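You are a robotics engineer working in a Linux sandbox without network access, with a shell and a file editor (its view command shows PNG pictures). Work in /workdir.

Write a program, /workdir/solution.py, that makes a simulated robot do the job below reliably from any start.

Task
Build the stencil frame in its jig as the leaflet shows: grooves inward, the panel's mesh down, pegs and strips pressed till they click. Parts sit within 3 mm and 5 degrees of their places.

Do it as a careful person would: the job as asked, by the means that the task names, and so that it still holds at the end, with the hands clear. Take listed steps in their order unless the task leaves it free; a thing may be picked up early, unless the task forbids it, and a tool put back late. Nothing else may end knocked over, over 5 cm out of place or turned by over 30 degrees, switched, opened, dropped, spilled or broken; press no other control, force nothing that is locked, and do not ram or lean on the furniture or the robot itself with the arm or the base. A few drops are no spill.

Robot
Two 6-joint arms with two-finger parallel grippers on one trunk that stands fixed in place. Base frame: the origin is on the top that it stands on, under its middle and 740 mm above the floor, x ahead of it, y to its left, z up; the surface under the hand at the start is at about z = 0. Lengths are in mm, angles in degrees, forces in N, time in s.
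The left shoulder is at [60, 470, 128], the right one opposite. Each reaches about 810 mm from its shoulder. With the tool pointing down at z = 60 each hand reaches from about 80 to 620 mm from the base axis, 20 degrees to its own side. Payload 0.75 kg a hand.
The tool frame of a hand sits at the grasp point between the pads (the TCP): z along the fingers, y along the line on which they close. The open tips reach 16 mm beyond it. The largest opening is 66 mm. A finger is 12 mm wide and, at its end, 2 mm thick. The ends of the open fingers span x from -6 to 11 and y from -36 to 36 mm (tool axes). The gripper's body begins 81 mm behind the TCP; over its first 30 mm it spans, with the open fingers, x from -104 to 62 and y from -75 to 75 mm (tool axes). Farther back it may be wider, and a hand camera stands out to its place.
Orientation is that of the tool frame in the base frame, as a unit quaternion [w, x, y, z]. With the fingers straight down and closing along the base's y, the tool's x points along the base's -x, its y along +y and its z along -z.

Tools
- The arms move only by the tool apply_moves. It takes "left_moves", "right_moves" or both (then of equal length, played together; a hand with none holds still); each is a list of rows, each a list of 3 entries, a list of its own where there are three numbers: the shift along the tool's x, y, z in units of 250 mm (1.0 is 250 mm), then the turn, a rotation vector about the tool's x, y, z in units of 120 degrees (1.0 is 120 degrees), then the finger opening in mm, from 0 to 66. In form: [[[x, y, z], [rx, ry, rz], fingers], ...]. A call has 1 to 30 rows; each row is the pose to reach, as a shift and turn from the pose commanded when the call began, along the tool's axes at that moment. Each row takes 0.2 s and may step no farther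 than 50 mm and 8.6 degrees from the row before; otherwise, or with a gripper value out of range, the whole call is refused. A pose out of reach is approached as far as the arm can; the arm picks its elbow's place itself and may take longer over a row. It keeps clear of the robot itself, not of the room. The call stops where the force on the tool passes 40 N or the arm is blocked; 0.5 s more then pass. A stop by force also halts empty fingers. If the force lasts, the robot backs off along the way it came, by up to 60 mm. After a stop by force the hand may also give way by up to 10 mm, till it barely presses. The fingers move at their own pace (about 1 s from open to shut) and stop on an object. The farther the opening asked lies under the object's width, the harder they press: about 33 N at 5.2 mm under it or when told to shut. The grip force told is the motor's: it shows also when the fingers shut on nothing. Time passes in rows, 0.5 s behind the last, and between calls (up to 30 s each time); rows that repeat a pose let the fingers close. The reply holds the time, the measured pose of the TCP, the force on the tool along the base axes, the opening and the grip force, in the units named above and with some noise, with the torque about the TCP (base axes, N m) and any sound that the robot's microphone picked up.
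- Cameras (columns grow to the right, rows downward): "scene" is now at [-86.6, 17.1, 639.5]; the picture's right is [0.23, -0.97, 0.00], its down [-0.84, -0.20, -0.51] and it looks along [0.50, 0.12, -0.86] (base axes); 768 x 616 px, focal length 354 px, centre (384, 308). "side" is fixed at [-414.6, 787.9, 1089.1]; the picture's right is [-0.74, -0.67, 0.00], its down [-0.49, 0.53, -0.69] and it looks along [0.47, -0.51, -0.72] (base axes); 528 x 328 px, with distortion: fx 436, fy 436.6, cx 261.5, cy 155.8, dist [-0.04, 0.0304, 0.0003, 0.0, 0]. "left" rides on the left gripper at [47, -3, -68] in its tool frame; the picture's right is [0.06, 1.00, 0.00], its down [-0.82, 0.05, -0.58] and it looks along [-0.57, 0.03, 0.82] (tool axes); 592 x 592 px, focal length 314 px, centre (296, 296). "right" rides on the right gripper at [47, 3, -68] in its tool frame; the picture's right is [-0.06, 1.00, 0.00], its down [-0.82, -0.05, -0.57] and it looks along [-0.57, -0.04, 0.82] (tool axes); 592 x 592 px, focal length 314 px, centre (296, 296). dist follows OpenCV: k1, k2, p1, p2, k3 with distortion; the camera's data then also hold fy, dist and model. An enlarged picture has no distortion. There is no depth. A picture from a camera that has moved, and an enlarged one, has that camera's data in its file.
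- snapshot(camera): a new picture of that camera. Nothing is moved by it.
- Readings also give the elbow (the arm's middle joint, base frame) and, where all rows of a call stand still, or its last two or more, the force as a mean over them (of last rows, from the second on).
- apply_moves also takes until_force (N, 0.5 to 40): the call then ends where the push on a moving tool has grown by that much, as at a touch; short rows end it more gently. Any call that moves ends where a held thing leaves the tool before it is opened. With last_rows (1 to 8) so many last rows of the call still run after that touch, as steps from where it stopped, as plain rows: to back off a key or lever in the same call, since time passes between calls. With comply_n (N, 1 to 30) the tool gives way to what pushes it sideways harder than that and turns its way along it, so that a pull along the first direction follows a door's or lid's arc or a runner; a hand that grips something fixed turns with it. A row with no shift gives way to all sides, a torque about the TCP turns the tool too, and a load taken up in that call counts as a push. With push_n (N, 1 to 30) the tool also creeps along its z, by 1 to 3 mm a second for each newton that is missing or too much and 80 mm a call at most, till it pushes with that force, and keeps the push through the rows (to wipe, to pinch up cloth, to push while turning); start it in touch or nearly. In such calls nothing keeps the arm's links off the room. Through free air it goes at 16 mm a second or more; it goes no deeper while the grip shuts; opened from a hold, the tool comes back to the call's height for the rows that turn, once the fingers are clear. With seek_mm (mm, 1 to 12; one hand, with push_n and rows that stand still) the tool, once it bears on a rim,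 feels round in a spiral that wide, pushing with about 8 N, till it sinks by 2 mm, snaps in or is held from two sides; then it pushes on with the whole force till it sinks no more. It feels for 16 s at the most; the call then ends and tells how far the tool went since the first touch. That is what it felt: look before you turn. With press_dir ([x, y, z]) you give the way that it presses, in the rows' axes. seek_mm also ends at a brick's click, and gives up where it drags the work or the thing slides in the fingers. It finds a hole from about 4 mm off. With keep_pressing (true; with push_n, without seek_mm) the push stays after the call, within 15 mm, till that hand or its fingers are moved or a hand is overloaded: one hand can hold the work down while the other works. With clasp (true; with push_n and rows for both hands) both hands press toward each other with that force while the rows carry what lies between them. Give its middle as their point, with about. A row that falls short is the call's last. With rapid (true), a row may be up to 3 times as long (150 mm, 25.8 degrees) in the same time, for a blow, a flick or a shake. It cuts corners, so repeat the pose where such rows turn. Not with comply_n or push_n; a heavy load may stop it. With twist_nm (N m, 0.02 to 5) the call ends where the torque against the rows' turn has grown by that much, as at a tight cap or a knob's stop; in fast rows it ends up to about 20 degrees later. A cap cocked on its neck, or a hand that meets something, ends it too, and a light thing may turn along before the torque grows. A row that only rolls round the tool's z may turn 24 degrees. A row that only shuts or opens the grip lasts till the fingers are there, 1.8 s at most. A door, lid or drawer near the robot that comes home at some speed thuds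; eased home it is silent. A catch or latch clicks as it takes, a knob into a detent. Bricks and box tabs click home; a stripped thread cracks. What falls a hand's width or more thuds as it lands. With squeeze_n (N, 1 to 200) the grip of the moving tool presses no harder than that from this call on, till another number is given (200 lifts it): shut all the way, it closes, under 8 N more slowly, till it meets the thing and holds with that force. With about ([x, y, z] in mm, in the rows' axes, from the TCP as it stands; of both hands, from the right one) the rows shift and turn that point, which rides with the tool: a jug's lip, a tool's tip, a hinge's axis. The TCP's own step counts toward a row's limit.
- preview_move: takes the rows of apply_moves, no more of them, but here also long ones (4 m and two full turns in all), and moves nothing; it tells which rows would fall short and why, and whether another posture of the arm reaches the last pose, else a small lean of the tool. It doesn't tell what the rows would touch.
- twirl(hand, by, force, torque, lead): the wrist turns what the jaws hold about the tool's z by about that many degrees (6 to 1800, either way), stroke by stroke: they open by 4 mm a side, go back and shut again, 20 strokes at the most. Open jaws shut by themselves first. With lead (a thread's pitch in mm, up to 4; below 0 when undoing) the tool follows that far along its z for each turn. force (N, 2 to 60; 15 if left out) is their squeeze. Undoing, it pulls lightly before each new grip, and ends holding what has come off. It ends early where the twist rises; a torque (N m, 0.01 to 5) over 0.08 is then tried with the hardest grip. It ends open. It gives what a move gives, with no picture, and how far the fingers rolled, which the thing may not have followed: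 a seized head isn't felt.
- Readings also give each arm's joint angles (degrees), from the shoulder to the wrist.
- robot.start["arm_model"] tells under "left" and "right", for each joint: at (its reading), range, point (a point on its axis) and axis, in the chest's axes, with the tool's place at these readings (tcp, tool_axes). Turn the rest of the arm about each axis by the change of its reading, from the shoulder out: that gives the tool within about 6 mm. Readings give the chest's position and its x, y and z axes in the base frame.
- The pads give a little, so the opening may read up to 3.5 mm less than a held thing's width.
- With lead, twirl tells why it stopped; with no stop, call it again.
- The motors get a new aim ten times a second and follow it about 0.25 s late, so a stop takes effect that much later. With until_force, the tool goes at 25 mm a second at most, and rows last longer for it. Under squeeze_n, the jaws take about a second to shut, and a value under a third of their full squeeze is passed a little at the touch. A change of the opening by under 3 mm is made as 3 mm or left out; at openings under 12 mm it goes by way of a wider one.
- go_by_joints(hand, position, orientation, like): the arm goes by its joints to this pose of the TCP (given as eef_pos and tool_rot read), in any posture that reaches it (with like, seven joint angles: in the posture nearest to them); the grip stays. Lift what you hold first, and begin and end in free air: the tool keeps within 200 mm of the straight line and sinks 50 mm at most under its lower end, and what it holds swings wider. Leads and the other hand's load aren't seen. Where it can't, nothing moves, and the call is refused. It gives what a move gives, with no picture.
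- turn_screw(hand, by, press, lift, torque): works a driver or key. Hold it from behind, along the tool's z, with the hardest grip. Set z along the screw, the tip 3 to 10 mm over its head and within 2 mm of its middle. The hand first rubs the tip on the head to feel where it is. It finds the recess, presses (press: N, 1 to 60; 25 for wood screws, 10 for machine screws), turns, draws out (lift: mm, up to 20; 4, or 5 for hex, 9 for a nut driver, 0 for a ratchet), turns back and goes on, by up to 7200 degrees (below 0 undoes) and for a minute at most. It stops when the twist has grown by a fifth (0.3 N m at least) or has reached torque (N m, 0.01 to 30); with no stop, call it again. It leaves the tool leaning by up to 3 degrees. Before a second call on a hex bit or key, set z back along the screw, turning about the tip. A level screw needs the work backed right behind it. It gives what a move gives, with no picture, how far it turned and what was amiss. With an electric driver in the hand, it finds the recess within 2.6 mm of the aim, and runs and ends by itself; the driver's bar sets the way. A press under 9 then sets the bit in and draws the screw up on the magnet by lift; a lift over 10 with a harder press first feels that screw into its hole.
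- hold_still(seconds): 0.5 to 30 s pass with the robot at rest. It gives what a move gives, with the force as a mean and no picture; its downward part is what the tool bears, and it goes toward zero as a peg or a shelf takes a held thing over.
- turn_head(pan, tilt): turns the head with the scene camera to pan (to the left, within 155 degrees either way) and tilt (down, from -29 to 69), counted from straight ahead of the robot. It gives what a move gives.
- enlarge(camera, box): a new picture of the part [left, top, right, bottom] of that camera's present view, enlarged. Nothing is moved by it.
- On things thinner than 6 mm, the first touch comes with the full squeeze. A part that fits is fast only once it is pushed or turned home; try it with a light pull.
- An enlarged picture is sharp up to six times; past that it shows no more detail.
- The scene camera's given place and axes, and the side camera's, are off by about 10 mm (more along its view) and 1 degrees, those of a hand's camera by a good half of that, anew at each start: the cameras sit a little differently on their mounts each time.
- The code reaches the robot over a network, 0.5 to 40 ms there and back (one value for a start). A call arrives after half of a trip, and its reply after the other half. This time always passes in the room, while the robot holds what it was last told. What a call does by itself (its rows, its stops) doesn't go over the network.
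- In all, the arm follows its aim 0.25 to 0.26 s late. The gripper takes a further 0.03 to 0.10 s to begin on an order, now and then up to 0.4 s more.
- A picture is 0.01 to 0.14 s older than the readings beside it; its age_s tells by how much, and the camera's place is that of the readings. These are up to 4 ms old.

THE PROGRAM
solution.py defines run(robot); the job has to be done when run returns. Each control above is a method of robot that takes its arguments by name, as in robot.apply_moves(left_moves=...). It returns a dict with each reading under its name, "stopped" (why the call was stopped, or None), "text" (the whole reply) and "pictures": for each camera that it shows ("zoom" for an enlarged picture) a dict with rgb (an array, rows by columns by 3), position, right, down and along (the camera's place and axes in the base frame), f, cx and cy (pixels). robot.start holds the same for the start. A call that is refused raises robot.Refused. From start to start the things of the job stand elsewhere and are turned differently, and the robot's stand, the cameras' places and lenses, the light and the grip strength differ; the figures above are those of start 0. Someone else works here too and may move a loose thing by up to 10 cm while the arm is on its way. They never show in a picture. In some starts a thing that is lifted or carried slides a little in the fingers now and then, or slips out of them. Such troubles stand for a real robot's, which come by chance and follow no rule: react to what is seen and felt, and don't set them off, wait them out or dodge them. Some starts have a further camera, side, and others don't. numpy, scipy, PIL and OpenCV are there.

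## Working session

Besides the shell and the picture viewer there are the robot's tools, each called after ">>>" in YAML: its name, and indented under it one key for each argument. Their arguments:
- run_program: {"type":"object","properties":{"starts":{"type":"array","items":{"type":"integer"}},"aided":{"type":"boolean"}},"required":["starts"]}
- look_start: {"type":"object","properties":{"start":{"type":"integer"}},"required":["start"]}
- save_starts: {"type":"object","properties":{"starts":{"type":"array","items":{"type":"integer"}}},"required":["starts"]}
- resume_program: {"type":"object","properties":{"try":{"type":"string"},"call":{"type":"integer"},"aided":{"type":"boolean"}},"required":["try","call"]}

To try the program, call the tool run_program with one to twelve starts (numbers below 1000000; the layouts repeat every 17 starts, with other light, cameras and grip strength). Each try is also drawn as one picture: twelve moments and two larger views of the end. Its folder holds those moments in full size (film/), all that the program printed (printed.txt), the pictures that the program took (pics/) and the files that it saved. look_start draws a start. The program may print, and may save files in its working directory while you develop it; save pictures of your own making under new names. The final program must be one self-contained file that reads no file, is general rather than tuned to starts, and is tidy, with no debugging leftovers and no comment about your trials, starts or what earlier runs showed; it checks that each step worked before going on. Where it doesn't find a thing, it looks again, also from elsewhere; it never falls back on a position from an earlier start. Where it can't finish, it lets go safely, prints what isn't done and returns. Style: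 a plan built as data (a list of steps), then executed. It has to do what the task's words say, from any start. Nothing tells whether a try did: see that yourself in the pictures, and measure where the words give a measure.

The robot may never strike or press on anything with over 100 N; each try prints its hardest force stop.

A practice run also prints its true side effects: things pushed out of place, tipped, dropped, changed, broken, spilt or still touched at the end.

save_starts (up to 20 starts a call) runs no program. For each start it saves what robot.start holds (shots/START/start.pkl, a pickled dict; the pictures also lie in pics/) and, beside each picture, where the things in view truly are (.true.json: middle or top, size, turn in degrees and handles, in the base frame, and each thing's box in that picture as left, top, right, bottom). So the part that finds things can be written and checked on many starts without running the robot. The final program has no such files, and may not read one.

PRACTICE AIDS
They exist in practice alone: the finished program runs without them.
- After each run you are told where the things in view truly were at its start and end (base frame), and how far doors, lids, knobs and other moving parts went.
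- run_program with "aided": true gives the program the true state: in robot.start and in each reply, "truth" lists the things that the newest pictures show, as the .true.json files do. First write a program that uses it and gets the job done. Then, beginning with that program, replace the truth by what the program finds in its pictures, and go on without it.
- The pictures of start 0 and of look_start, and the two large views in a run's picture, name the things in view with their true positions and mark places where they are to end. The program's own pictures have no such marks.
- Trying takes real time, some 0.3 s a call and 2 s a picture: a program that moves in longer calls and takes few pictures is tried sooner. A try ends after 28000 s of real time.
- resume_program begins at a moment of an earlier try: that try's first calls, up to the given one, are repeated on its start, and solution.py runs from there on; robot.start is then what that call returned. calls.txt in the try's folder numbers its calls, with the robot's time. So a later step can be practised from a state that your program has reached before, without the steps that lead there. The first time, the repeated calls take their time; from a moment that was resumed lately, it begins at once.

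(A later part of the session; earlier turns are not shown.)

>>> run_program:
  starts: [0,1,2,3,6,13]

```text
start 0: the program ran to its end; ended at 1021 s after 790 calls; force stops 0; side effects: none; picture: runs/018_start0/film.png
truly, at the start (base frame, mm): long frame bar middle [233.0, 467.0, 19.0], turned 97.0 degrees; short frame bar middle [448.0, -215.0, 19.0], turned -90.0 degrees; long frame bar middle [299.0, 380.0, 19.0], turned -90.0 degrees; short frame bar middle [510.0, -215.0, 19.0], turned -90.0 degrees; stencil panel middle [501.0, 436.0, 19.0], turned -39.0 degrees; corner peg middle [153.0, -102.0, 9.0], turned 139.0 degrees; corner peg middle [142.0, -178.0, 9.0], turned -147.0 degrees; corner peg middle [243.0, -349.0, 18.0], turned 122.0 degrees; corner peg middle [295.0, -289.0, 25.0], turned -106.0 degrees; locking strip middle [295.0, -155.0, 21.0], turned -90.0 degrees; locking strip middle [348.0, -357.0, 18.0], turned 144.0 degrees; locking strip middle [342.0, -155.0, 21.0], turned -90.0 degrees; locking strip middle [593.0, -218.0, 9.0], turned -170.0 degrees; locking strip middle [166.0, -326.0, 9.0], turned 2.0 degrees; locking strip middle [389.0, -275.0, 21.0], turned -90.0 degrees; frame jig middle [370.0, 80.0, 21.0], turned -90.0 degrees
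truly, at the end (base frame, mm): long frame bar middle [450.0, 81.0, 33.0], turned 90.0 degrees; short frame bar middle [134.0, -15.0, 10.0], turned 81.0 degrees; long frame bar middle [284.0, 82.0, 33.0], turned -90.0 degrees; short frame bar middle [367.0, 195.0, 33.0], turned 180.0 degrees; stencil panel middle [500.0, 436.0, 19.0], turned -39.0 degrees; corner peg middle [450.0, 194.0, 40.0], turned 90.0 degrees; corner peg middle [284.0, 195.0, 41.0], turned 115.0 degrees; corner peg middle [238.0, -347.0, 18.0], turned 121.0 degrees; corner peg middle [290.0, -288.0, 25.0], turned -106.0 degrees; locking strip middle [291.0, -154.0, 21.0], turned -90.0 degrees; locking strip middle [339.0, -365.0, 15.0], turned 144.0 degrees; locking strip middle [338.0, -154.0, 21.0], turned -90.0 degrees; locking strip middle [593.0, -218.0, 9.0], turned -170.0 degrees; locking strip middle [157.0, -327.0, 9.0], turned 2.0 degrees; locking strip middle [385.0, -274.0, 21.0], turned -90.0 degrees
seat peg 3: the peg has slipped in the fingers
seat short bar 2: a short bar will not go in
  r = _umath_linalg.det(a, signature=signature)
seat short bar 2: SVD did not converge
seat short bar 2: a short bar will not go in
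seat short bar 2: a short bar will not go in
seat long bar 2: there is no way to take a long bar
seat long bar 2: there is no way to take a long bar
seat long bar 2: there is no way to take a long bar
seat long bar 2: there is no way to take a long bar
seat long bar 2: there is no way to take a long bar
seat long bar 2: there is no way to take a long bar
seat long bar 2: there is no way to take a long bar
seat long bar 2: there is no way to take a long bar
Not done: seat long bar 2; seat short bar 2; seat peg 3; press peg 3 till it clicks; seat peg 4; press peg 4 till it clicks; seat panel 1; seat strip 1; press strip 1 till it clicks; seat strip 2; press strip 2 till it clicks; seat strip 3; press strip 3 till it clicks; seat strip 4; press strip 4 till it clicks; seat strip 5; press strip 5 till it clicks; seat strip 6; press strip 6 till it clicks; clear the hands and look the frame over

start 1: the program ran to its end; ended at 1240 s after 708 calls; force stops 0; side effects: none; picture: runs/018_start1/film.png
truly, at the start (base frame, mm): long frame bar middle [239.0, 458.0, 19.0], turned -85.0 degrees; short frame bar middle [448.0, -215.0, 19.0], turned -90.0 degrees; long frame bar middle [299.0, 380.0, 19.0], turned -90.0 degrees; short frame bar middle [581.0, -224.0, 15.0], turned 22.0 degrees; stencil panel middle [518.0, 430.0, 19.0], turned 80.0 degrees; corner peg middle [269.0, -129.0, 18.0], turned -43.0 degrees; corner peg middle [192.0, -283.0, 9.0], turned 162.0 degrees; corner peg middle [363.0, -300.0, 18.0], turned -23.0 degrees; corner peg middle [166.0, -363.0, 9.0], turned -22.0 degrees; locking strip middle [134.0, -151.0, 9.0], turned -11.0 degrees; locking strip middle [295.0, -275.0, 21.0], turned -90.0 degrees; locking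 strip middle [365.0, -125.0, 18.0], turned -86.0 degrees; locking strip middle [305.0, -390.0, 8.0], turned 124.0 degrees; locking strip middle [392.0, -370.0, 15.0], turned 46.0 degrees; locking strip middle [168.0, -251.0, 9.0], turned -89.0 degrees; frame jig middle [370.0, 80.0, 21.0], turned -90.0 degrees
truly, at the end (base frame, mm): long frame bar middle [451.0, 80.0, 33.0], turned 90.0 degrees; short frame bar middle [368.0, -33.0, 33.0], turned 0.0 degrees; long frame bar middle [286.0, 81.0, 33.0], turned -90.0 degrees; short frame bar middle [369.0, 194.0, 33.0], turned 180.0 degrees; stencil panel middle [368.0, 81.0, 33.0], turned 90.0 degrees; corner peg middle [451.0, -33.0, 41.0], turned -36.0 degrees; corner peg middle [286.0, 194.0, 40.0], turned -171.0 degrees; corner peg middle [451.0, 193.0, 40.0], turned 100.0 degrees; corner peg middle [286.0, -32.0, 40.0], turned -164.0 degrees; locking strip middle [291.0, 126.0, 44.0], turned 90.0 degrees; locking strip middle [368.0, -28.0, 44.0], turned 180.0 degrees; locking strip middle [446.0, 35.0, 44.0], turned 90.0 degrees; locking strip middle [446.0, 125.0, 44.0], turned 90.0 degrees; locking strip middle [368.0, 189.0, 44.0], turned -1.0 degrees; locking strip middle [291.0, 36.0, 44.0], turned -90.0 degrees
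seat long bar 1: a long bar is no longer where it was
seat strip 5: a strip cannot be made out
The frame is built.

start 2: the program ran to its end; ended at 1769 s after 1124 calls; force stops 44, the hardest at 58 N; side effects: none; picture: runs/018_start2/film.png
truly, at the start (base frame, mm): long frame bar middle [235.0, 380.0, 19.0], turned -90.0 degrees; short frame bar middle [448.0, -215.0, 19.0], turned -90.0 degrees; long frame bar middle [299.0, 380.0, 19.0], turned -90.0 degrees; short frame bar middle [598.0, -252.0, 10.0], turned -123.0 degrees; stencil panel middle [440.0, 380.0, 19.0], turned -90.0 degrees; corner peg middle [210.0, -134.0, 18.0], turned -85.0 degrees; corner peg middle [205.0, -340.0, 18.0], turned 59.0 degrees; corner peg middle [393.0, -101.0, 18.0], turned -49.0 degrees; corner peg middle [262.0, -234.0, 18.0], turned -77.0 degrees; locking strip middle [159.0, -167.0, 9.0], turned -62.0 degrees; locking strip middle [293.0, -391.0, 9.0], turned 7.0 degrees; locking strip middle [342.0, -155.0, 21.0], turned -90.0 degrees; locking strip middle [366.0, -228.0, 17.0], turned 7.0 degrees; locking strip middle [170.0, -252.0, 9.0], turned 130.0 degrees; locking strip middle [432.0, -396.0, 9.0], turned 12.0 degrees; frame jig middle [370.0, 80.0, 21.0], turned -90.0 degrees
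truly, at the end (base frame, mm): long frame bar middle [461.0, 82.0, 33.0], turned 90.0 degrees; short frame bar middle [379.0, -31.0, 33.0], turned 0.0 degrees; long frame bar middle [296.0, 82.0, 33.0], turned -90.0 degrees; short frame bar middle [378.0, 195.0, 33.0], turned -180.0 degrees; stencil panel middle [379.0, 82.0, 33.0], turned -90.0 degrees; corner peg middle [461.0, -31.0, 40.0], turned -51.0 degrees; corner peg middle [296.0, -31.0, 40.0], turned 156.0 degrees; corner peg middle [460.0, 195.0, 40.0], turned 100.0 degrees; corner peg middle [295.0, 195.0, 41.0], turned 99.0 degrees; locking strip middle [186.0, 156.0, 17.0], turned 174.0 degrees; locking strip middle [456.0, 127.0, 44.0], turned 90.0 degrees; locking strip middle [301.0, 127.0, 44.0], turned -90.0 degrees; locking strip middle [150.0, -10.0, 9.0], turned -126.0 degrees; locking strip middle [379.0, -26.0, 44.0], turned 180.0 degrees; locking strip middle [301.0, 37.0, 44.0], turned 90.0 degrees
press strip 4 till it clicks: a strip has not clicked
press strip 4 till it clicks: a strip has not clicked
press strip 4 till it clicks: a strip has not clicked
press strip 4 till it clicks: a strip has not clicked
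seat strip 4: a strip is no longer where it was
seat strip 4: a strip will not go in
seat strip 4: a strip is no longer where it was
seat strip 4: something is in the way of the fingers
seat strip 4: a strip will not go in
seat strip 4: a strip will not go in
seat strip 4: the left arm found no clear way
seat strip 4: the left arm found no clear way
Not done: seat strip 4; press strip 4 till it clicks; seat strip 5; press strip 5 till it clicks; seat strip 6; press strip 6 till it clicks; clear the hands and look the frame over

start 3: the program ran to its end; ended at 945 s after 618 calls; force stops 0; side effects: none; picture: runs/018_start3/film.png
truly, at the start (base frame, mm): long frame bar middle [136.0, 291.0, 16.0], turned -160.0 degrees; short frame bar middle [448.0, -265.0, 19.0], turned -90.0 degrees; long frame bar middle [299.0, 330.0, 19.0], turned -90.0 degrees; short frame bar middle [510.0, -265.0, 19.0], turned -90.0 degrees; stencil panel middle [476.0, 333.0, 19.0], turned -3.0 degrees; corner peg middle [201.0, -110.0, 12.0], turned -167.0 degrees; corner peg middle [469.0, -398.0, 18.0], turned 150.0 degrees; corner peg middle [271.0, -450.0, 9.0], turned -92.0 degrees; corner peg middle [236.0, -427.0, 15.0], turned -13.0 degrees; locking strip middle [295.0, -205.0, 21.0], turned -90.0 degrees; locking strip middle [340.0, -442.0, 8.0], turned 133.0 degrees; locking strip middle [158.0, -235.0, 9.0], turned 25.0 degrees; locking strip middle [342.0, -325.0, 21.0], turned -90.0 degrees; locking strip middle [576.0, -248.0, 9.0], turned 91.0 degrees; locking strip middle [158.0, -358.0, 9.0], turned 9.0 degrees; frame jig middle [370.0, 30.0, 21.0], turned -90.0 degrees
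truly, at the end (base frame, mm): long frame bar middle [452.0, 30.0, 33.0], turned 90.0 degrees; short frame bar middle [369.0, 144.0, 33.0], turned 180.0 degrees; long frame bar middle [286.0, 31.0, 33.0], turned -90.0 degrees; short frame bar middle [369.0, -83.0, 33.0], turned 0.0 degrees; stencil panel middle [369.0, 32.0, 33.0], turned -90.0 degrees; corner peg middle [452.0, -83.0, 40.0], turned 89.0 degrees; corner peg middle [452.0, 143.0, 40.0], turned 85.0 degrees; corner peg middle [287.0, 144.0, 40.0], turned 132.0 degrees; corner peg middle [286.0, -82.0, 40.0], turned 42.0 degrees; locking strip middle [295.0, -205.0, 21.0], turned -90.0 degrees; locking strip middle [340.0, -442.0, 8.0], turned 133.0 degrees; locking strip middle [158.0, -235.0, 9.0], turned 25.0 degrees; locking strip middle [342.0, -325.0, 21.0], turned -90.0 degrees; locking strip middle [576.0, -248.0, 9.0], turned 91.0 degrees; locking strip middle [158.0, -358.0, 9.0], turned 9.0 degrees
calibrate the right arm: the right camera cannot make out the jig
calibrate the right arm: the right camera cannot make out the jig
calibrate the right arm: the right camera cannot make out the jig
seat panel 1: there is no way to take a panel
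seat panel 1: there is no way to take a panel
seat panel 1: there is no way to take a panel
seat panel 1: there is no way to take a panel
seat panel 1: there is no way to take a panel
seat panel 1: there is no way to take a panel
seat panel 1: there is no way to take a panel
seat panel 1: there is no way to take a panel
Not done: seat panel 1; seat strip 1; press strip 1 till it clicks; seat strip 2; press strip 2 till it clicks; seat strip 3; press strip 3 till it clicks; seat strip 4; press strip 4 till it clicks; seat strip 5; press strip 5 till it clicks; seat strip 6; press strip 6 till it clicks; clear the hands and look the frame over

start 6: the program ran to its end; ended at 1823 s after 1127 calls; force stops 0; side effects: none; picture: runs/018_start6/film.png
truly, at the start (base frame, mm): long frame bar middle [102.0, 177.0, 10.0], turned -99.0 degrees; short frame bar middle [448.0, -415.0, 19.0], turned -90.0 degrees; long frame bar middle [299.0, 245.0, 19.0], turned 102.0 degrees; short frame bar middle [581.0, -426.0, 15.0], turned 140.0 degrees; stencil panel middle [503.0, 212.0, 19.0], turned -90.0 degrees; corner peg middle [144.0, -265.0, 8.0], turned -25.0 degrees; corner peg middle [210.0, -424.0, 18.0], turned 169.0 degrees; corner peg middle [326.0, -306.0, 18.0], turned -51.0 degrees; corner peg middle [194.0, -494.0, 15.0], turned -67.0 degrees; locking strip middle [138.0, -350.0, 9.0], turned -33.0 degrees; locking strip middle [200.0, -588.0, 9.0], turned -1.0 degrees; locking strip middle [275.0, -495.0, 17.0], turned -78.0 degrees; locking strip middle [275.0, -376.0, 17.0], turned -97.0 degrees; locking strip middle [389.0, -355.0, 21.0], turned -90.0 degrees; locking strip middle [327.0, -529.0, 17.0], turned 93.0 degrees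; frame jig middle [370.0, -120.0, 21.0], turned -90.0 degrees
truly, at the end (base frame, mm): long frame bar middle [452.0, -121.0, 33.0], turned 90.0 degrees; short frame bar middle [368.0, -234.0, 33.0], turned 0.0 degrees; long frame bar middle [286.0, -120.0, 33.0], turned -90.0 degrees; short frame bar middle [370.0, -8.0, 33.0], turned 180.0 degrees; stencil panel middle [439.0, 12.0, 45.0], turned 56.0 degrees; corner peg middle [452.0, -234.0, 41.0], turned -102.0 degrees; corner peg middle [285.0, -233.0, 41.0], turned -117.0 degrees; corner peg middle [287.0, -7.0, 41.0], turned 141.0 degrees; corner peg middle [453.0, -8.0, 41.0], turned 82.0 degrees; locking strip middle [138.0, -350.0, 9.0], turned -33.0 degrees; locking strip middle [200.0, -588.0, 9.0], turned -1.0 degrees; locking strip middle [275.0, -495.0, 17.0], turned -78.0 degrees; locking strip middle [275.0, -376.0, 17.0], turned -97.0 degrees; locking strip middle [389.0, -355.0, 21.0], turned -90.0 degrees; locking strip middle [327.0, -529.0, 17.0], turned 93.0 degrees
seat peg 4: a peg cannot be brought to its place
seat panel 1: the panel has slipped in the fingers
seat panel 1: a panel is nowhere to be seen
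seat panel 1: a panel is nowhere to be seen
seat panel 1: a panel is nowhere to be seen
seat panel 1: a panel is nowhere to be seen
seat panel 1: a panel is nowhere to be seen
seat panel 1: a panel is nowhere to be seen
seat panel 1: a panel is nowhere to be seen
seat panel 1: a panel is nowhere to be seen
Not done: seat panel 1; seat strip 1; press strip 1 till it clicks; seat strip 2; press strip 2 till it clicks; seat strip 3; press strip 3 till it clicks; seat strip 4; press strip 4 till it clicks; seat strip 5; press strip 5 till it clicks; seat strip 6; press strip 6 till it clicks; clear the hands and look the frame over

start 13: the program ran to its end; ended at 1519 s after 857 calls; force stops 0; side effects: none; picture: runs/018_start13/film.png
truly, at the start (base frame, mm): long frame bar middle [235.0, 480.0, 19.0], turned -90.0 degrees; short frame bar middle [448.0, -115.0, 19.0], turned -90.0 degrees; long frame bar middle [299.0, 480.0, 19.0], turned -90.0 degrees; short frame bar middle [510.0, -115.0, 19.0], turned -90.0 degrees; stencil panel middle [539.0, 493.0, 19.0], turned 168.0 degrees; corner peg middle [150.0, -11.0, 9.0], turned 45.0 degrees; corner peg middle [188.0, -97.0, 9.0], turned -176.0 degrees; corner peg middle [394.0, -282.0, 8.0], turned -125.0 degrees; corner peg middle [570.0, -133.0, 15.0], turned -20.0 degrees; locking strip middle [295.0, -55.0, 21.0], turned -90.0 degrees; locking strip middle [138.0, -156.0, 9.0], turned 44.0 degrees; locking strip middle [194.0, -174.0, 8.0], turned 96.0 degrees; locking strip middle [157.0, -250.0, 9.0], turned -177.0 degrees; locking strip middle [321.0, -286.0, 8.0], turned 151.0 degrees; locking strip middle [389.0, -175.0, 21.0], turned -90.0 degrees; frame jig middle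 [370.0, 180.0, 21.0], turned -90.0 degrees
truly, at the end (base frame, mm): long frame bar middle [286.0, 181.0, 33.0], turned -90.0 degrees; short frame bar middle [368.0, 68.0, 33.0], turned 0.0 degrees; long frame bar middle [451.0, 181.0, 33.0], turned 90.0 degrees; short frame bar middle [368.0, 295.0, 33.0], turned -180.0 degrees; stencil panel middle [368.0, 180.0, 33.0], turned 90.0 degrees; corner peg middle [286.0, 68.0, 40.0], turned 88.0 degrees; corner peg middle [451.0, 68.0, 40.0], turned -78.0 degrees; corner peg middle [285.0, 294.0, 40.0], turned 12.0 degrees; corner peg middle [450.0, 294.0, 40.0], turned 18.0 degrees; locking strip middle [446.0, 136.0, 44.0], turned -90.0 degrees; locking strip middle [291.0, 136.0, 44.0], turned 91.0 degrees; locking strip middle [291.0, 226.0, 44.0], turned 90.0 degrees; locking strip middle [446.0, 226.0, 44.0], turned -90.0 degrees; locking strip middle [368.0, 290.0, 44.0], turned 0.0 degrees; locking strip middle [368.0, 73.0, 44.0], turned 0.0 degrees
calibrate the left arm: the left camera cannot make out the jig
A peg cannot be made out in its place.
The frame is built.
```

```bash
cd /workdir && ls && wc -l src/*.py && ls runs | tail -12
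```

```text
dev
exp
pics
runs
shots
solution.py
src
start0
    10 src/0_head.py
    88 src/a_math.py
   108 src/b_shape.py
    92 src/c_parts.py
   208 src/d_fit.py
   101 src/e_arm.py
    53 src/f_terrain.py
   181 src/g_hand.py
    84 src/h_survey.py
   205 src/i_find.py
    95 src/j_room.py
   194 src/k_grasp.py
   217 src/l_cell.py
   115 src/m_plan.py
   136 src/n_watch.py
   278 src/o_skill.py
    80 src/p_job.py
  2245 total
016_start2
016_start5
016_start6
017_start2
017_start3
017_start6
018_start0
018_start1
018_start13
018_start2
018_start3
018_start6
```

```bash
cd /workdir && cat src/0_head.py src/a_math.py src/b_shape.py src/c_parts.py
```

```text
import collections
import contextlib
import functools
import itertools
import math

import cv2
import numpy as np
from scipy.spatial import ConvexHull
from scipy.spatial.transform import Rotation
# ---------------------------------------------------------------- poses

def turn(vec):
    """Rotation matrix of a rotation vector in degrees."""
    return cv2.Rodrigues(np.radians(np.asarray(vec, float)))[0]


def turn_vec(rot):
    """Rotation vector, in degrees, of a rotation matrix."""
    return Rotation.from_matrix(rot).as_rotvec(degrees=True)


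def rot_x(angle):
    c, s = math.cos(math.radians(angle)), math.sin(math.radians(angle))
    return np.array([[1, 0, 0], [0, c, -s], [0, s, c]])


def rot_y(angle):
    c, s = math.cos(math.radians(angle)), math.sin(math.radians(angle))
    return np.array([[c, 0, s], [0, 1, 0], [-s, 0, c]])


def rot_z(angle):
    c, s = math.cos(math.radians(angle)), math.sin(math.radians(angle))
    return np.array([[c, -s, 0], [s, c, 0], [0, 0, 1]])


def pose(rot=None, at=(0, 0, 0)):
    out = np.eye(4)
    out[:3, 3] = at
    if rot is not None:
        out[:3, :3] = rot
    return out


def inverse(p):
    out = p.copy()
    out[..., :3, :3] = np.swapaxes(p[..., :3, :3], -1, -2)
    out[..., :3, 3:] = -out[..., :3, :3] @ p[..., :3, 3:]
    return out


def carry(p, points):
    """Points of the frame p, or of each of a stack of frames, expressed in the frame that p is given in."""
    return np.asarray(points, float) @ np.swapaxes(p[..., :3, :3], -1, -2) + (p[:, None, :3, 3] if p.ndim > 2 else p[:3, 3])


def shifted(p, by):
    out = p.copy()
    out[..., :3, 3] += by
    return out


def nudged(p, step):
    """p shifted by step[:3] and turned about its own origin by step[3:], both in the outer axes."""
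    return pose(turn(step[3:6]) @ p[:3, :3], p[:3, 3] + step[:3])


def gap(a, b):
    """The step for which nudged(a, step) is b; also for stacks of poses."""
    return np.concatenate([b[..., :3, 3] - a[..., :3, 3], turn_vec(b[..., :3, :3] @ np.swapaxes(a[..., :3, :3], -1, -2))], -1)


def unit(v):
    v = np.asarray(v, float)
    return v / np.maximum(np.linalg.norm(v, axis=-1, keepdims=True), 1e-12)


def angle_between(a, b):
    return math.degrees(math.acos(np.clip(unit(a) @ unit(b), -1, 1)))


def least_turn(a, b):
    """The smallest rotation that takes direction a to direction b."""
    axis = np.cross(a, b)
    if np.linalg.norm(axis) < 1e-9:
        axis = np.cross(a, [0.6, 0.8, 0.1])
    return turn(unit(axis) * angle_between(a, b))


def wrapped(angle):
    return (angle + 180) % 360 - 180


norm = np.linalg.norm
UP = np.array([0., 0., 1.])
ORIGIN = np.eye(4)
DOWN = np.diag([-1., 1., -1.])
# ---------------------------------------------------------------- solid models

class Solid:
    """A convex body between two outlines that have equally many corners."""

    def __init__(self, low, high, bevel=0.0, edged=True):
        low, high = np.array(low, float), np.array(high, float)
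        self.corners = np.vstack([low, high])
        self.bevel = bevel
        planes = ConvexHull(self.corners).equations
        self.planes = planes[np.unique(planes.round(5) + 0.0, axis=0, return_index=True)[1]]
        self.wires = [(o[i - 1], o[i]) for o in (low, high) for i in range(len(o))] + list(zip(low, high))
        self.edges = self.wires if edged else []


def outline(x0, x1, y0, y1, z):
    return [(x0, y0, z), (x1, y0, z), (x1, y1, z), (x0, y1, z)]


def block(x0, x1, y0, y1, z0, z1, **how):
    return Solid(outline(x0, x1, y0, y1, z0), outline(x0, x1, y0, y1, z1), **how)


def drum(x, y, radius, z0, z1, top_radius=None):
    ring = np.array([(math.cos(a), math.sin(a), 0) for a in np.arange(12) * math.pi / 6])
    return Solid(ring * radius + (x, y, z0), ring * (top_radius or radius) + (x, y, z1), edged=False)


def rim(x, y, z, radius, up, outward=1, bevel=0.0, count=40):
    """Edge samples of a circular rim; up and outward tell on which sides of it the air is."""
    a = np.arange(count) * 2 * math.pi / count
    out = np.c_[np.cos(a), np.sin(a), 0 * a]
    air = unit(out * outward + up * UP)
    centre = out * radius + (x, y, z) - air * bevel * math.sqrt(2)
    return np.c_[centre, np.cross(UP, out), air, np.tile([math.sqrt(.5), bevel, 0], (count, 1))]


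def flank(radius, z0, z1, count=10):
    """Edge samples of the two outlines of a cylinder about the z axis."""
    return np.array([(0, 0, z, 0, 0, 1, 0, 0, 0, 1, radius, side)
                     for side in (1, -1) for z in np.linspace(z0, z1, count)])


class Shape:
    """A union of solids, less some hollows, with samples along its edges.

    An edge sample is a row: point, tangent, direction into the air, cosine of
    half the angle that the material fills, radius of the rounding, side.
    """

    def __init__(self, solids, hollows=(), round_edges=(), colour=None, step=2.0):
        self.solids, self.hollows, self.colour = list(solids), list(hollows), colour
        most = max(len(s.planes) for s in self.solids)
        self.planes = np.array([np.resize(s.planes, (most, 4)) for s in self.solids])
        corners = np.vstack([s.corners for s in self.solids])
        self.low, self.high = corners.min(0), corners.max(0)
        self.centre, self.radius = (self.low + self.high) / 2, norm(self.high - self.low) / 2
        self.box = np.array(list(itertools.product(*zip(self.low, self.high))))
        self.corners = corners
        self.edges = np.vstack([self._straight_edges(step)] + list(round_edges))

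    def _filled(self, points):
        def within(solids):
            return np.any([(points @ s.planes[:, :3].T + s.planes[:, 3]).max(-1) < 1e-6 for s in solids], axis=0)
        return within(self.solids) & ~within(self.hollows) if self.hollows else within(self.solids)

    def _straight_edges(self, step):
        rows = []
        for solid in self.solids + self.hollows:
            for a, b in solid.edges:
                length = norm(b - a) - 2 * solid.bevel - 1.0
                count = int(length / step + 0.37) + 1
                if length > 0.5:
                    along = ((np.arange(count) + 0.5) / count - 0.5) * length
                    rows += [np.r_[(a + b) / 2 + s * unit(b - a), unit(b - a), solid.bevel] for s in along]
        if not rows:
            return np.zeros((0, 12))
        rows = np.array(rows)
        point, tangent, bevel = rows[:, :3], rows[:, 3:6], rows[:, 6]
        u = unit(np.cross(tangent, np.eye(3)[np.abs(tangent).argmin(1)]))
        a = (np.arange(24) + 0.5) * math.pi / 12
        ring = u[:, None] * np.cos(a)[:, None] + np.cross(tangent, u)[:, None] * np.sin(a)[:, None]
        filled = self._filled(point[:, None] + 0.1 * ring)
        share = filled.sum(1)
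        air = -unit((ring * filled[..., None]).sum(1))
        rows = np.c_[point - air * bevel[:, None] * math.sqrt(2), tangent, air,
                     np.cos(share * math.pi / 24), bevel, 0 * bevel]
        rows = rows[(share > 1) & (share < 23) & (np.abs(share - 12) > 1)]
        return rows[np.sort(np.unique(rows[:, :3].round(2), axis=0, return_index=True)[1])]

    @functools.lru_cache(maxsize=None)
    def skin(self, step):
        """Points along all edges of the solids, about a step apart."""
        points = np.vstack([np.linspace(a, b, int(norm(b - a) / step) + 2) for s in self.solids for a, b in s.wires])
        return points[np.unique(np.floor(points / (0.5 * step) + 0.31), axis=0, return_index=True)[1]]

    def distance(self, points):
        """A lower bound of each point's distance from the shape; below 0 inside."""
        return (self.planes[..., :3] @ points.T + self.planes[..., 3:]).max(1).min(0)

    def hides(self, points, eye, grow):
        """Which points the shape, grown by so many mm, hides from the eye."""
        start = self.planes[..., :3] @ points.T + self.planes[..., 3:] - grow
        end = (self.planes[..., :3] @ eye + self.planes[..., 3] - grow)[..., None]
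        cut = start / np.where(np.abs(start - end) < 1e-9, 1e-9, start - end)
        enter = np.where(start > 0, np.where(end > 0, 2, cut), 0).max(1)
        leave = np.where((end > 0) & (start <= 0), cut, 1).min(1)
        return (enter < leave).any(0)
# ---------------------------------------------------------------- the kit and the gripper

SLOT_Y = 5.05       # a bar's slots lie this far from its middle, on the side of its groove
FLOOR = 23.0        # height of the jig's floor
BOARD_TOP = 9.0


def slot(x):
    return block(x - 30.5, x + 30.5, SLOT_Y - 3.1, SLOT_Y + 3.1, 0, 10)


def make_long_bar():
    return Shape([block(-130, 130, -17, 17, -10, 0), block(-95, 95, -17, 17, 0, 5), block(-95, 95, -17, 12, 5, 10)],
                 [slot(-45), slot(45)], [rim(x, 0, 0, 4.5, 1, -1, count=24) for x in (-113, 113)], 'wood')


def make_short_bar():
    return Shape([block(-65.3, 65.3, -17, 17, -10, 0), block(-100, 100, -17, 17, 0, 5), block(-100, 100, -17, 12, 5, 10),
                  block(71, 100, 12, 17, 5, 10), block(-100, -71, 12, 17, 5, 10)],
                 [slot(0)], [rim(x, 0, 10, 4.5, 1, -1, count=24) for x in (-83, 83)], 'wood')


def make_panel():
    def ring(x, y, z0, z1, **how):
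        return [block(-x, x, 59, y, z0, z1, **how), block(-x, x, -y, -59, z0, z1, **how),
                block(89, x, -59, 59, z0, z1, **how), block(-x, -89, -59, 59, z0, z1, **how)]
    shape = Shape(ring(99.5, 69.5, 5.5, 10, bevel=0.5) + ring(95, 65, -10, 5.5) + [block(-89, 89, -59, 59, -10, -8.4)], step=3)
    printed_dots = [rim(30.26 * i, 0, -8.4, 11.78, 1, 0, count=30) for i in range(-2, 3)]
    shape.edges = np.vstack([shape.edges[shape.edges[:, 2] > 9]] + printed_dots)       # the walls mirror their surroundings
    return shape


def make_peg():
    return Shape([drum(0, 0, 9, 3, 15), drum(0, 0, 3.9, -13, 3), drum(0, 0, 2.7, -15, -13, 3.9)], [],
                 [rim(0, 0, 15, 9, 1, bevel=2.0), rim(0, 0, 3, 9, -1), rim(0, 0, -15, 2.7, -1, count=16),
                  flank(9, 3.5, 12.5), flank(3.9, -12.5, 2.5)], 'black')


def make_strip():
    tip = Solid(outline(-28.8, 28.8, -1.85, 1.85, -8.5), outline(-30, 30, -2.6, 2.6, -6.8))
    return Shape([block(-34, 34, -11.5, 11.5, 0.5, 8.5, bevel=1.0), block(-30, 30, -2.6, 2.6, -6.8, 0.5), tip],
                 colour='blue', step=1.5)


def make_corners():
    def profile(inner, outer):
        return [(inner, FLOOR), (outer, FLOOR), (outer, 32), (inner + 3, 32), (inner, 27.8)]
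    solids = []
    for mirror in itertools.product((1, -1), (1, -1), (1,)):
        solids.append(Solid(*[np.array([(x, y, z) for x, z in profile(131, 144.2)]) * mirror for y in (69.9, 114.1)]))
        solids.append(Solid(*[np.array([(x, y, z) for y, z in profile(101, 114.1)]) * mirror for x in (100, 130.2)]))
    return Shape(solids, colour='yellow', step=3)


def make_racks():
    return Shape([block(x - 36, x + 36, y - 9, y + 9, BOARD_TOP, 19.5) for x, y in RACK_SLOTS]
                 + [block(191.5, 398.5, -149, -121, BOARD_TOP, 22.6)],
                 [block(x - 31.2, x + 31.2, y - 3.2, y + 3.2, 12, 19.5) for x, y in RACK_SLOTS], [], 'wood', step=4)


def make_fingers(opening):
    """Both fingers in the tool's axes; only the straight ends have edges that are fitted."""
    sections = [(16, -1.45, 8.45, 0, 2.1), (-24, -15, 16.9, 3.6, 17.4), (-38, -20, 29, 4.5, 23), (-81, -25, 29, 5, 26)]
    solids = []
    for side in (1, -1):
        cuts = [np.array(outline(x0, x1, y0 + opening / 2, y1 + opening / 2, z)) * (1, side, 1)
                for z, x0, x1, y0, y1 in sections]
        solids += [Solid(cuts[i + 1], cuts[i], edged=i == 0) for i in range(3)]
        solids[-3].edges = solids[-3].edges[4:]
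    return Shape(solids, colour='black', step=1.0)


@functools.lru_cache(maxsize=None)
def fingers_at(tenths):
    return make_fingers(tenths / 10)


RACK_SLOTS = list(itertools.product((235, 355), (-75, -28, 19)))
SHAPES = {'long bar': make_long_bar(), 'short bar': make_short_bar(), 'panel': make_panel(),
          'peg': make_peg(), 'strip': make_strip()}
CORNERS, RACKS = make_corners(), make_racks()
JIG = Shape([block(-146, 146, -116, 116, BOARD_TOP, FLOOR, bevel=0.8)], colour='black', step=8)
BOARD = Shape([block(-440, 440, -165, 165, 0, BOARD_TOP, bevel=0.8)], step=12)
STATION = (CORNERS, RACKS, JIG, BOARD)
BACKDROP = Shape([Solid(outline(-215, 215, 177, 380, 0), outline(-215, 215, 332, 380, 265), edged=False),   # the leaflet
                  Solid(outline(-800, 800, 372, 400, 0), outline(-800, 800, 372, 400, 900), edged=False)],  # the wall
                 colour=None)
PALM = Shape([block(-22, 27, -76, 76, -112, -72), block(27, 63, -13, 13, -90, -58), block(-104, -22, -33, 33, -130, -81),
              block(-36, 36, -36, 36, -230, -112)], step=50)
PEDESTALS = Shape([drum(0, 0, 56, 0, 60)] + [drum(60, y, radius, 0, top) for y in (-470, 470)
                                             for radius, top in ((120, 10), (80, 78), (42, 170))], colour='black')
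POLE = Shape([drum(-20, 0, 55, 60, 900)])
```

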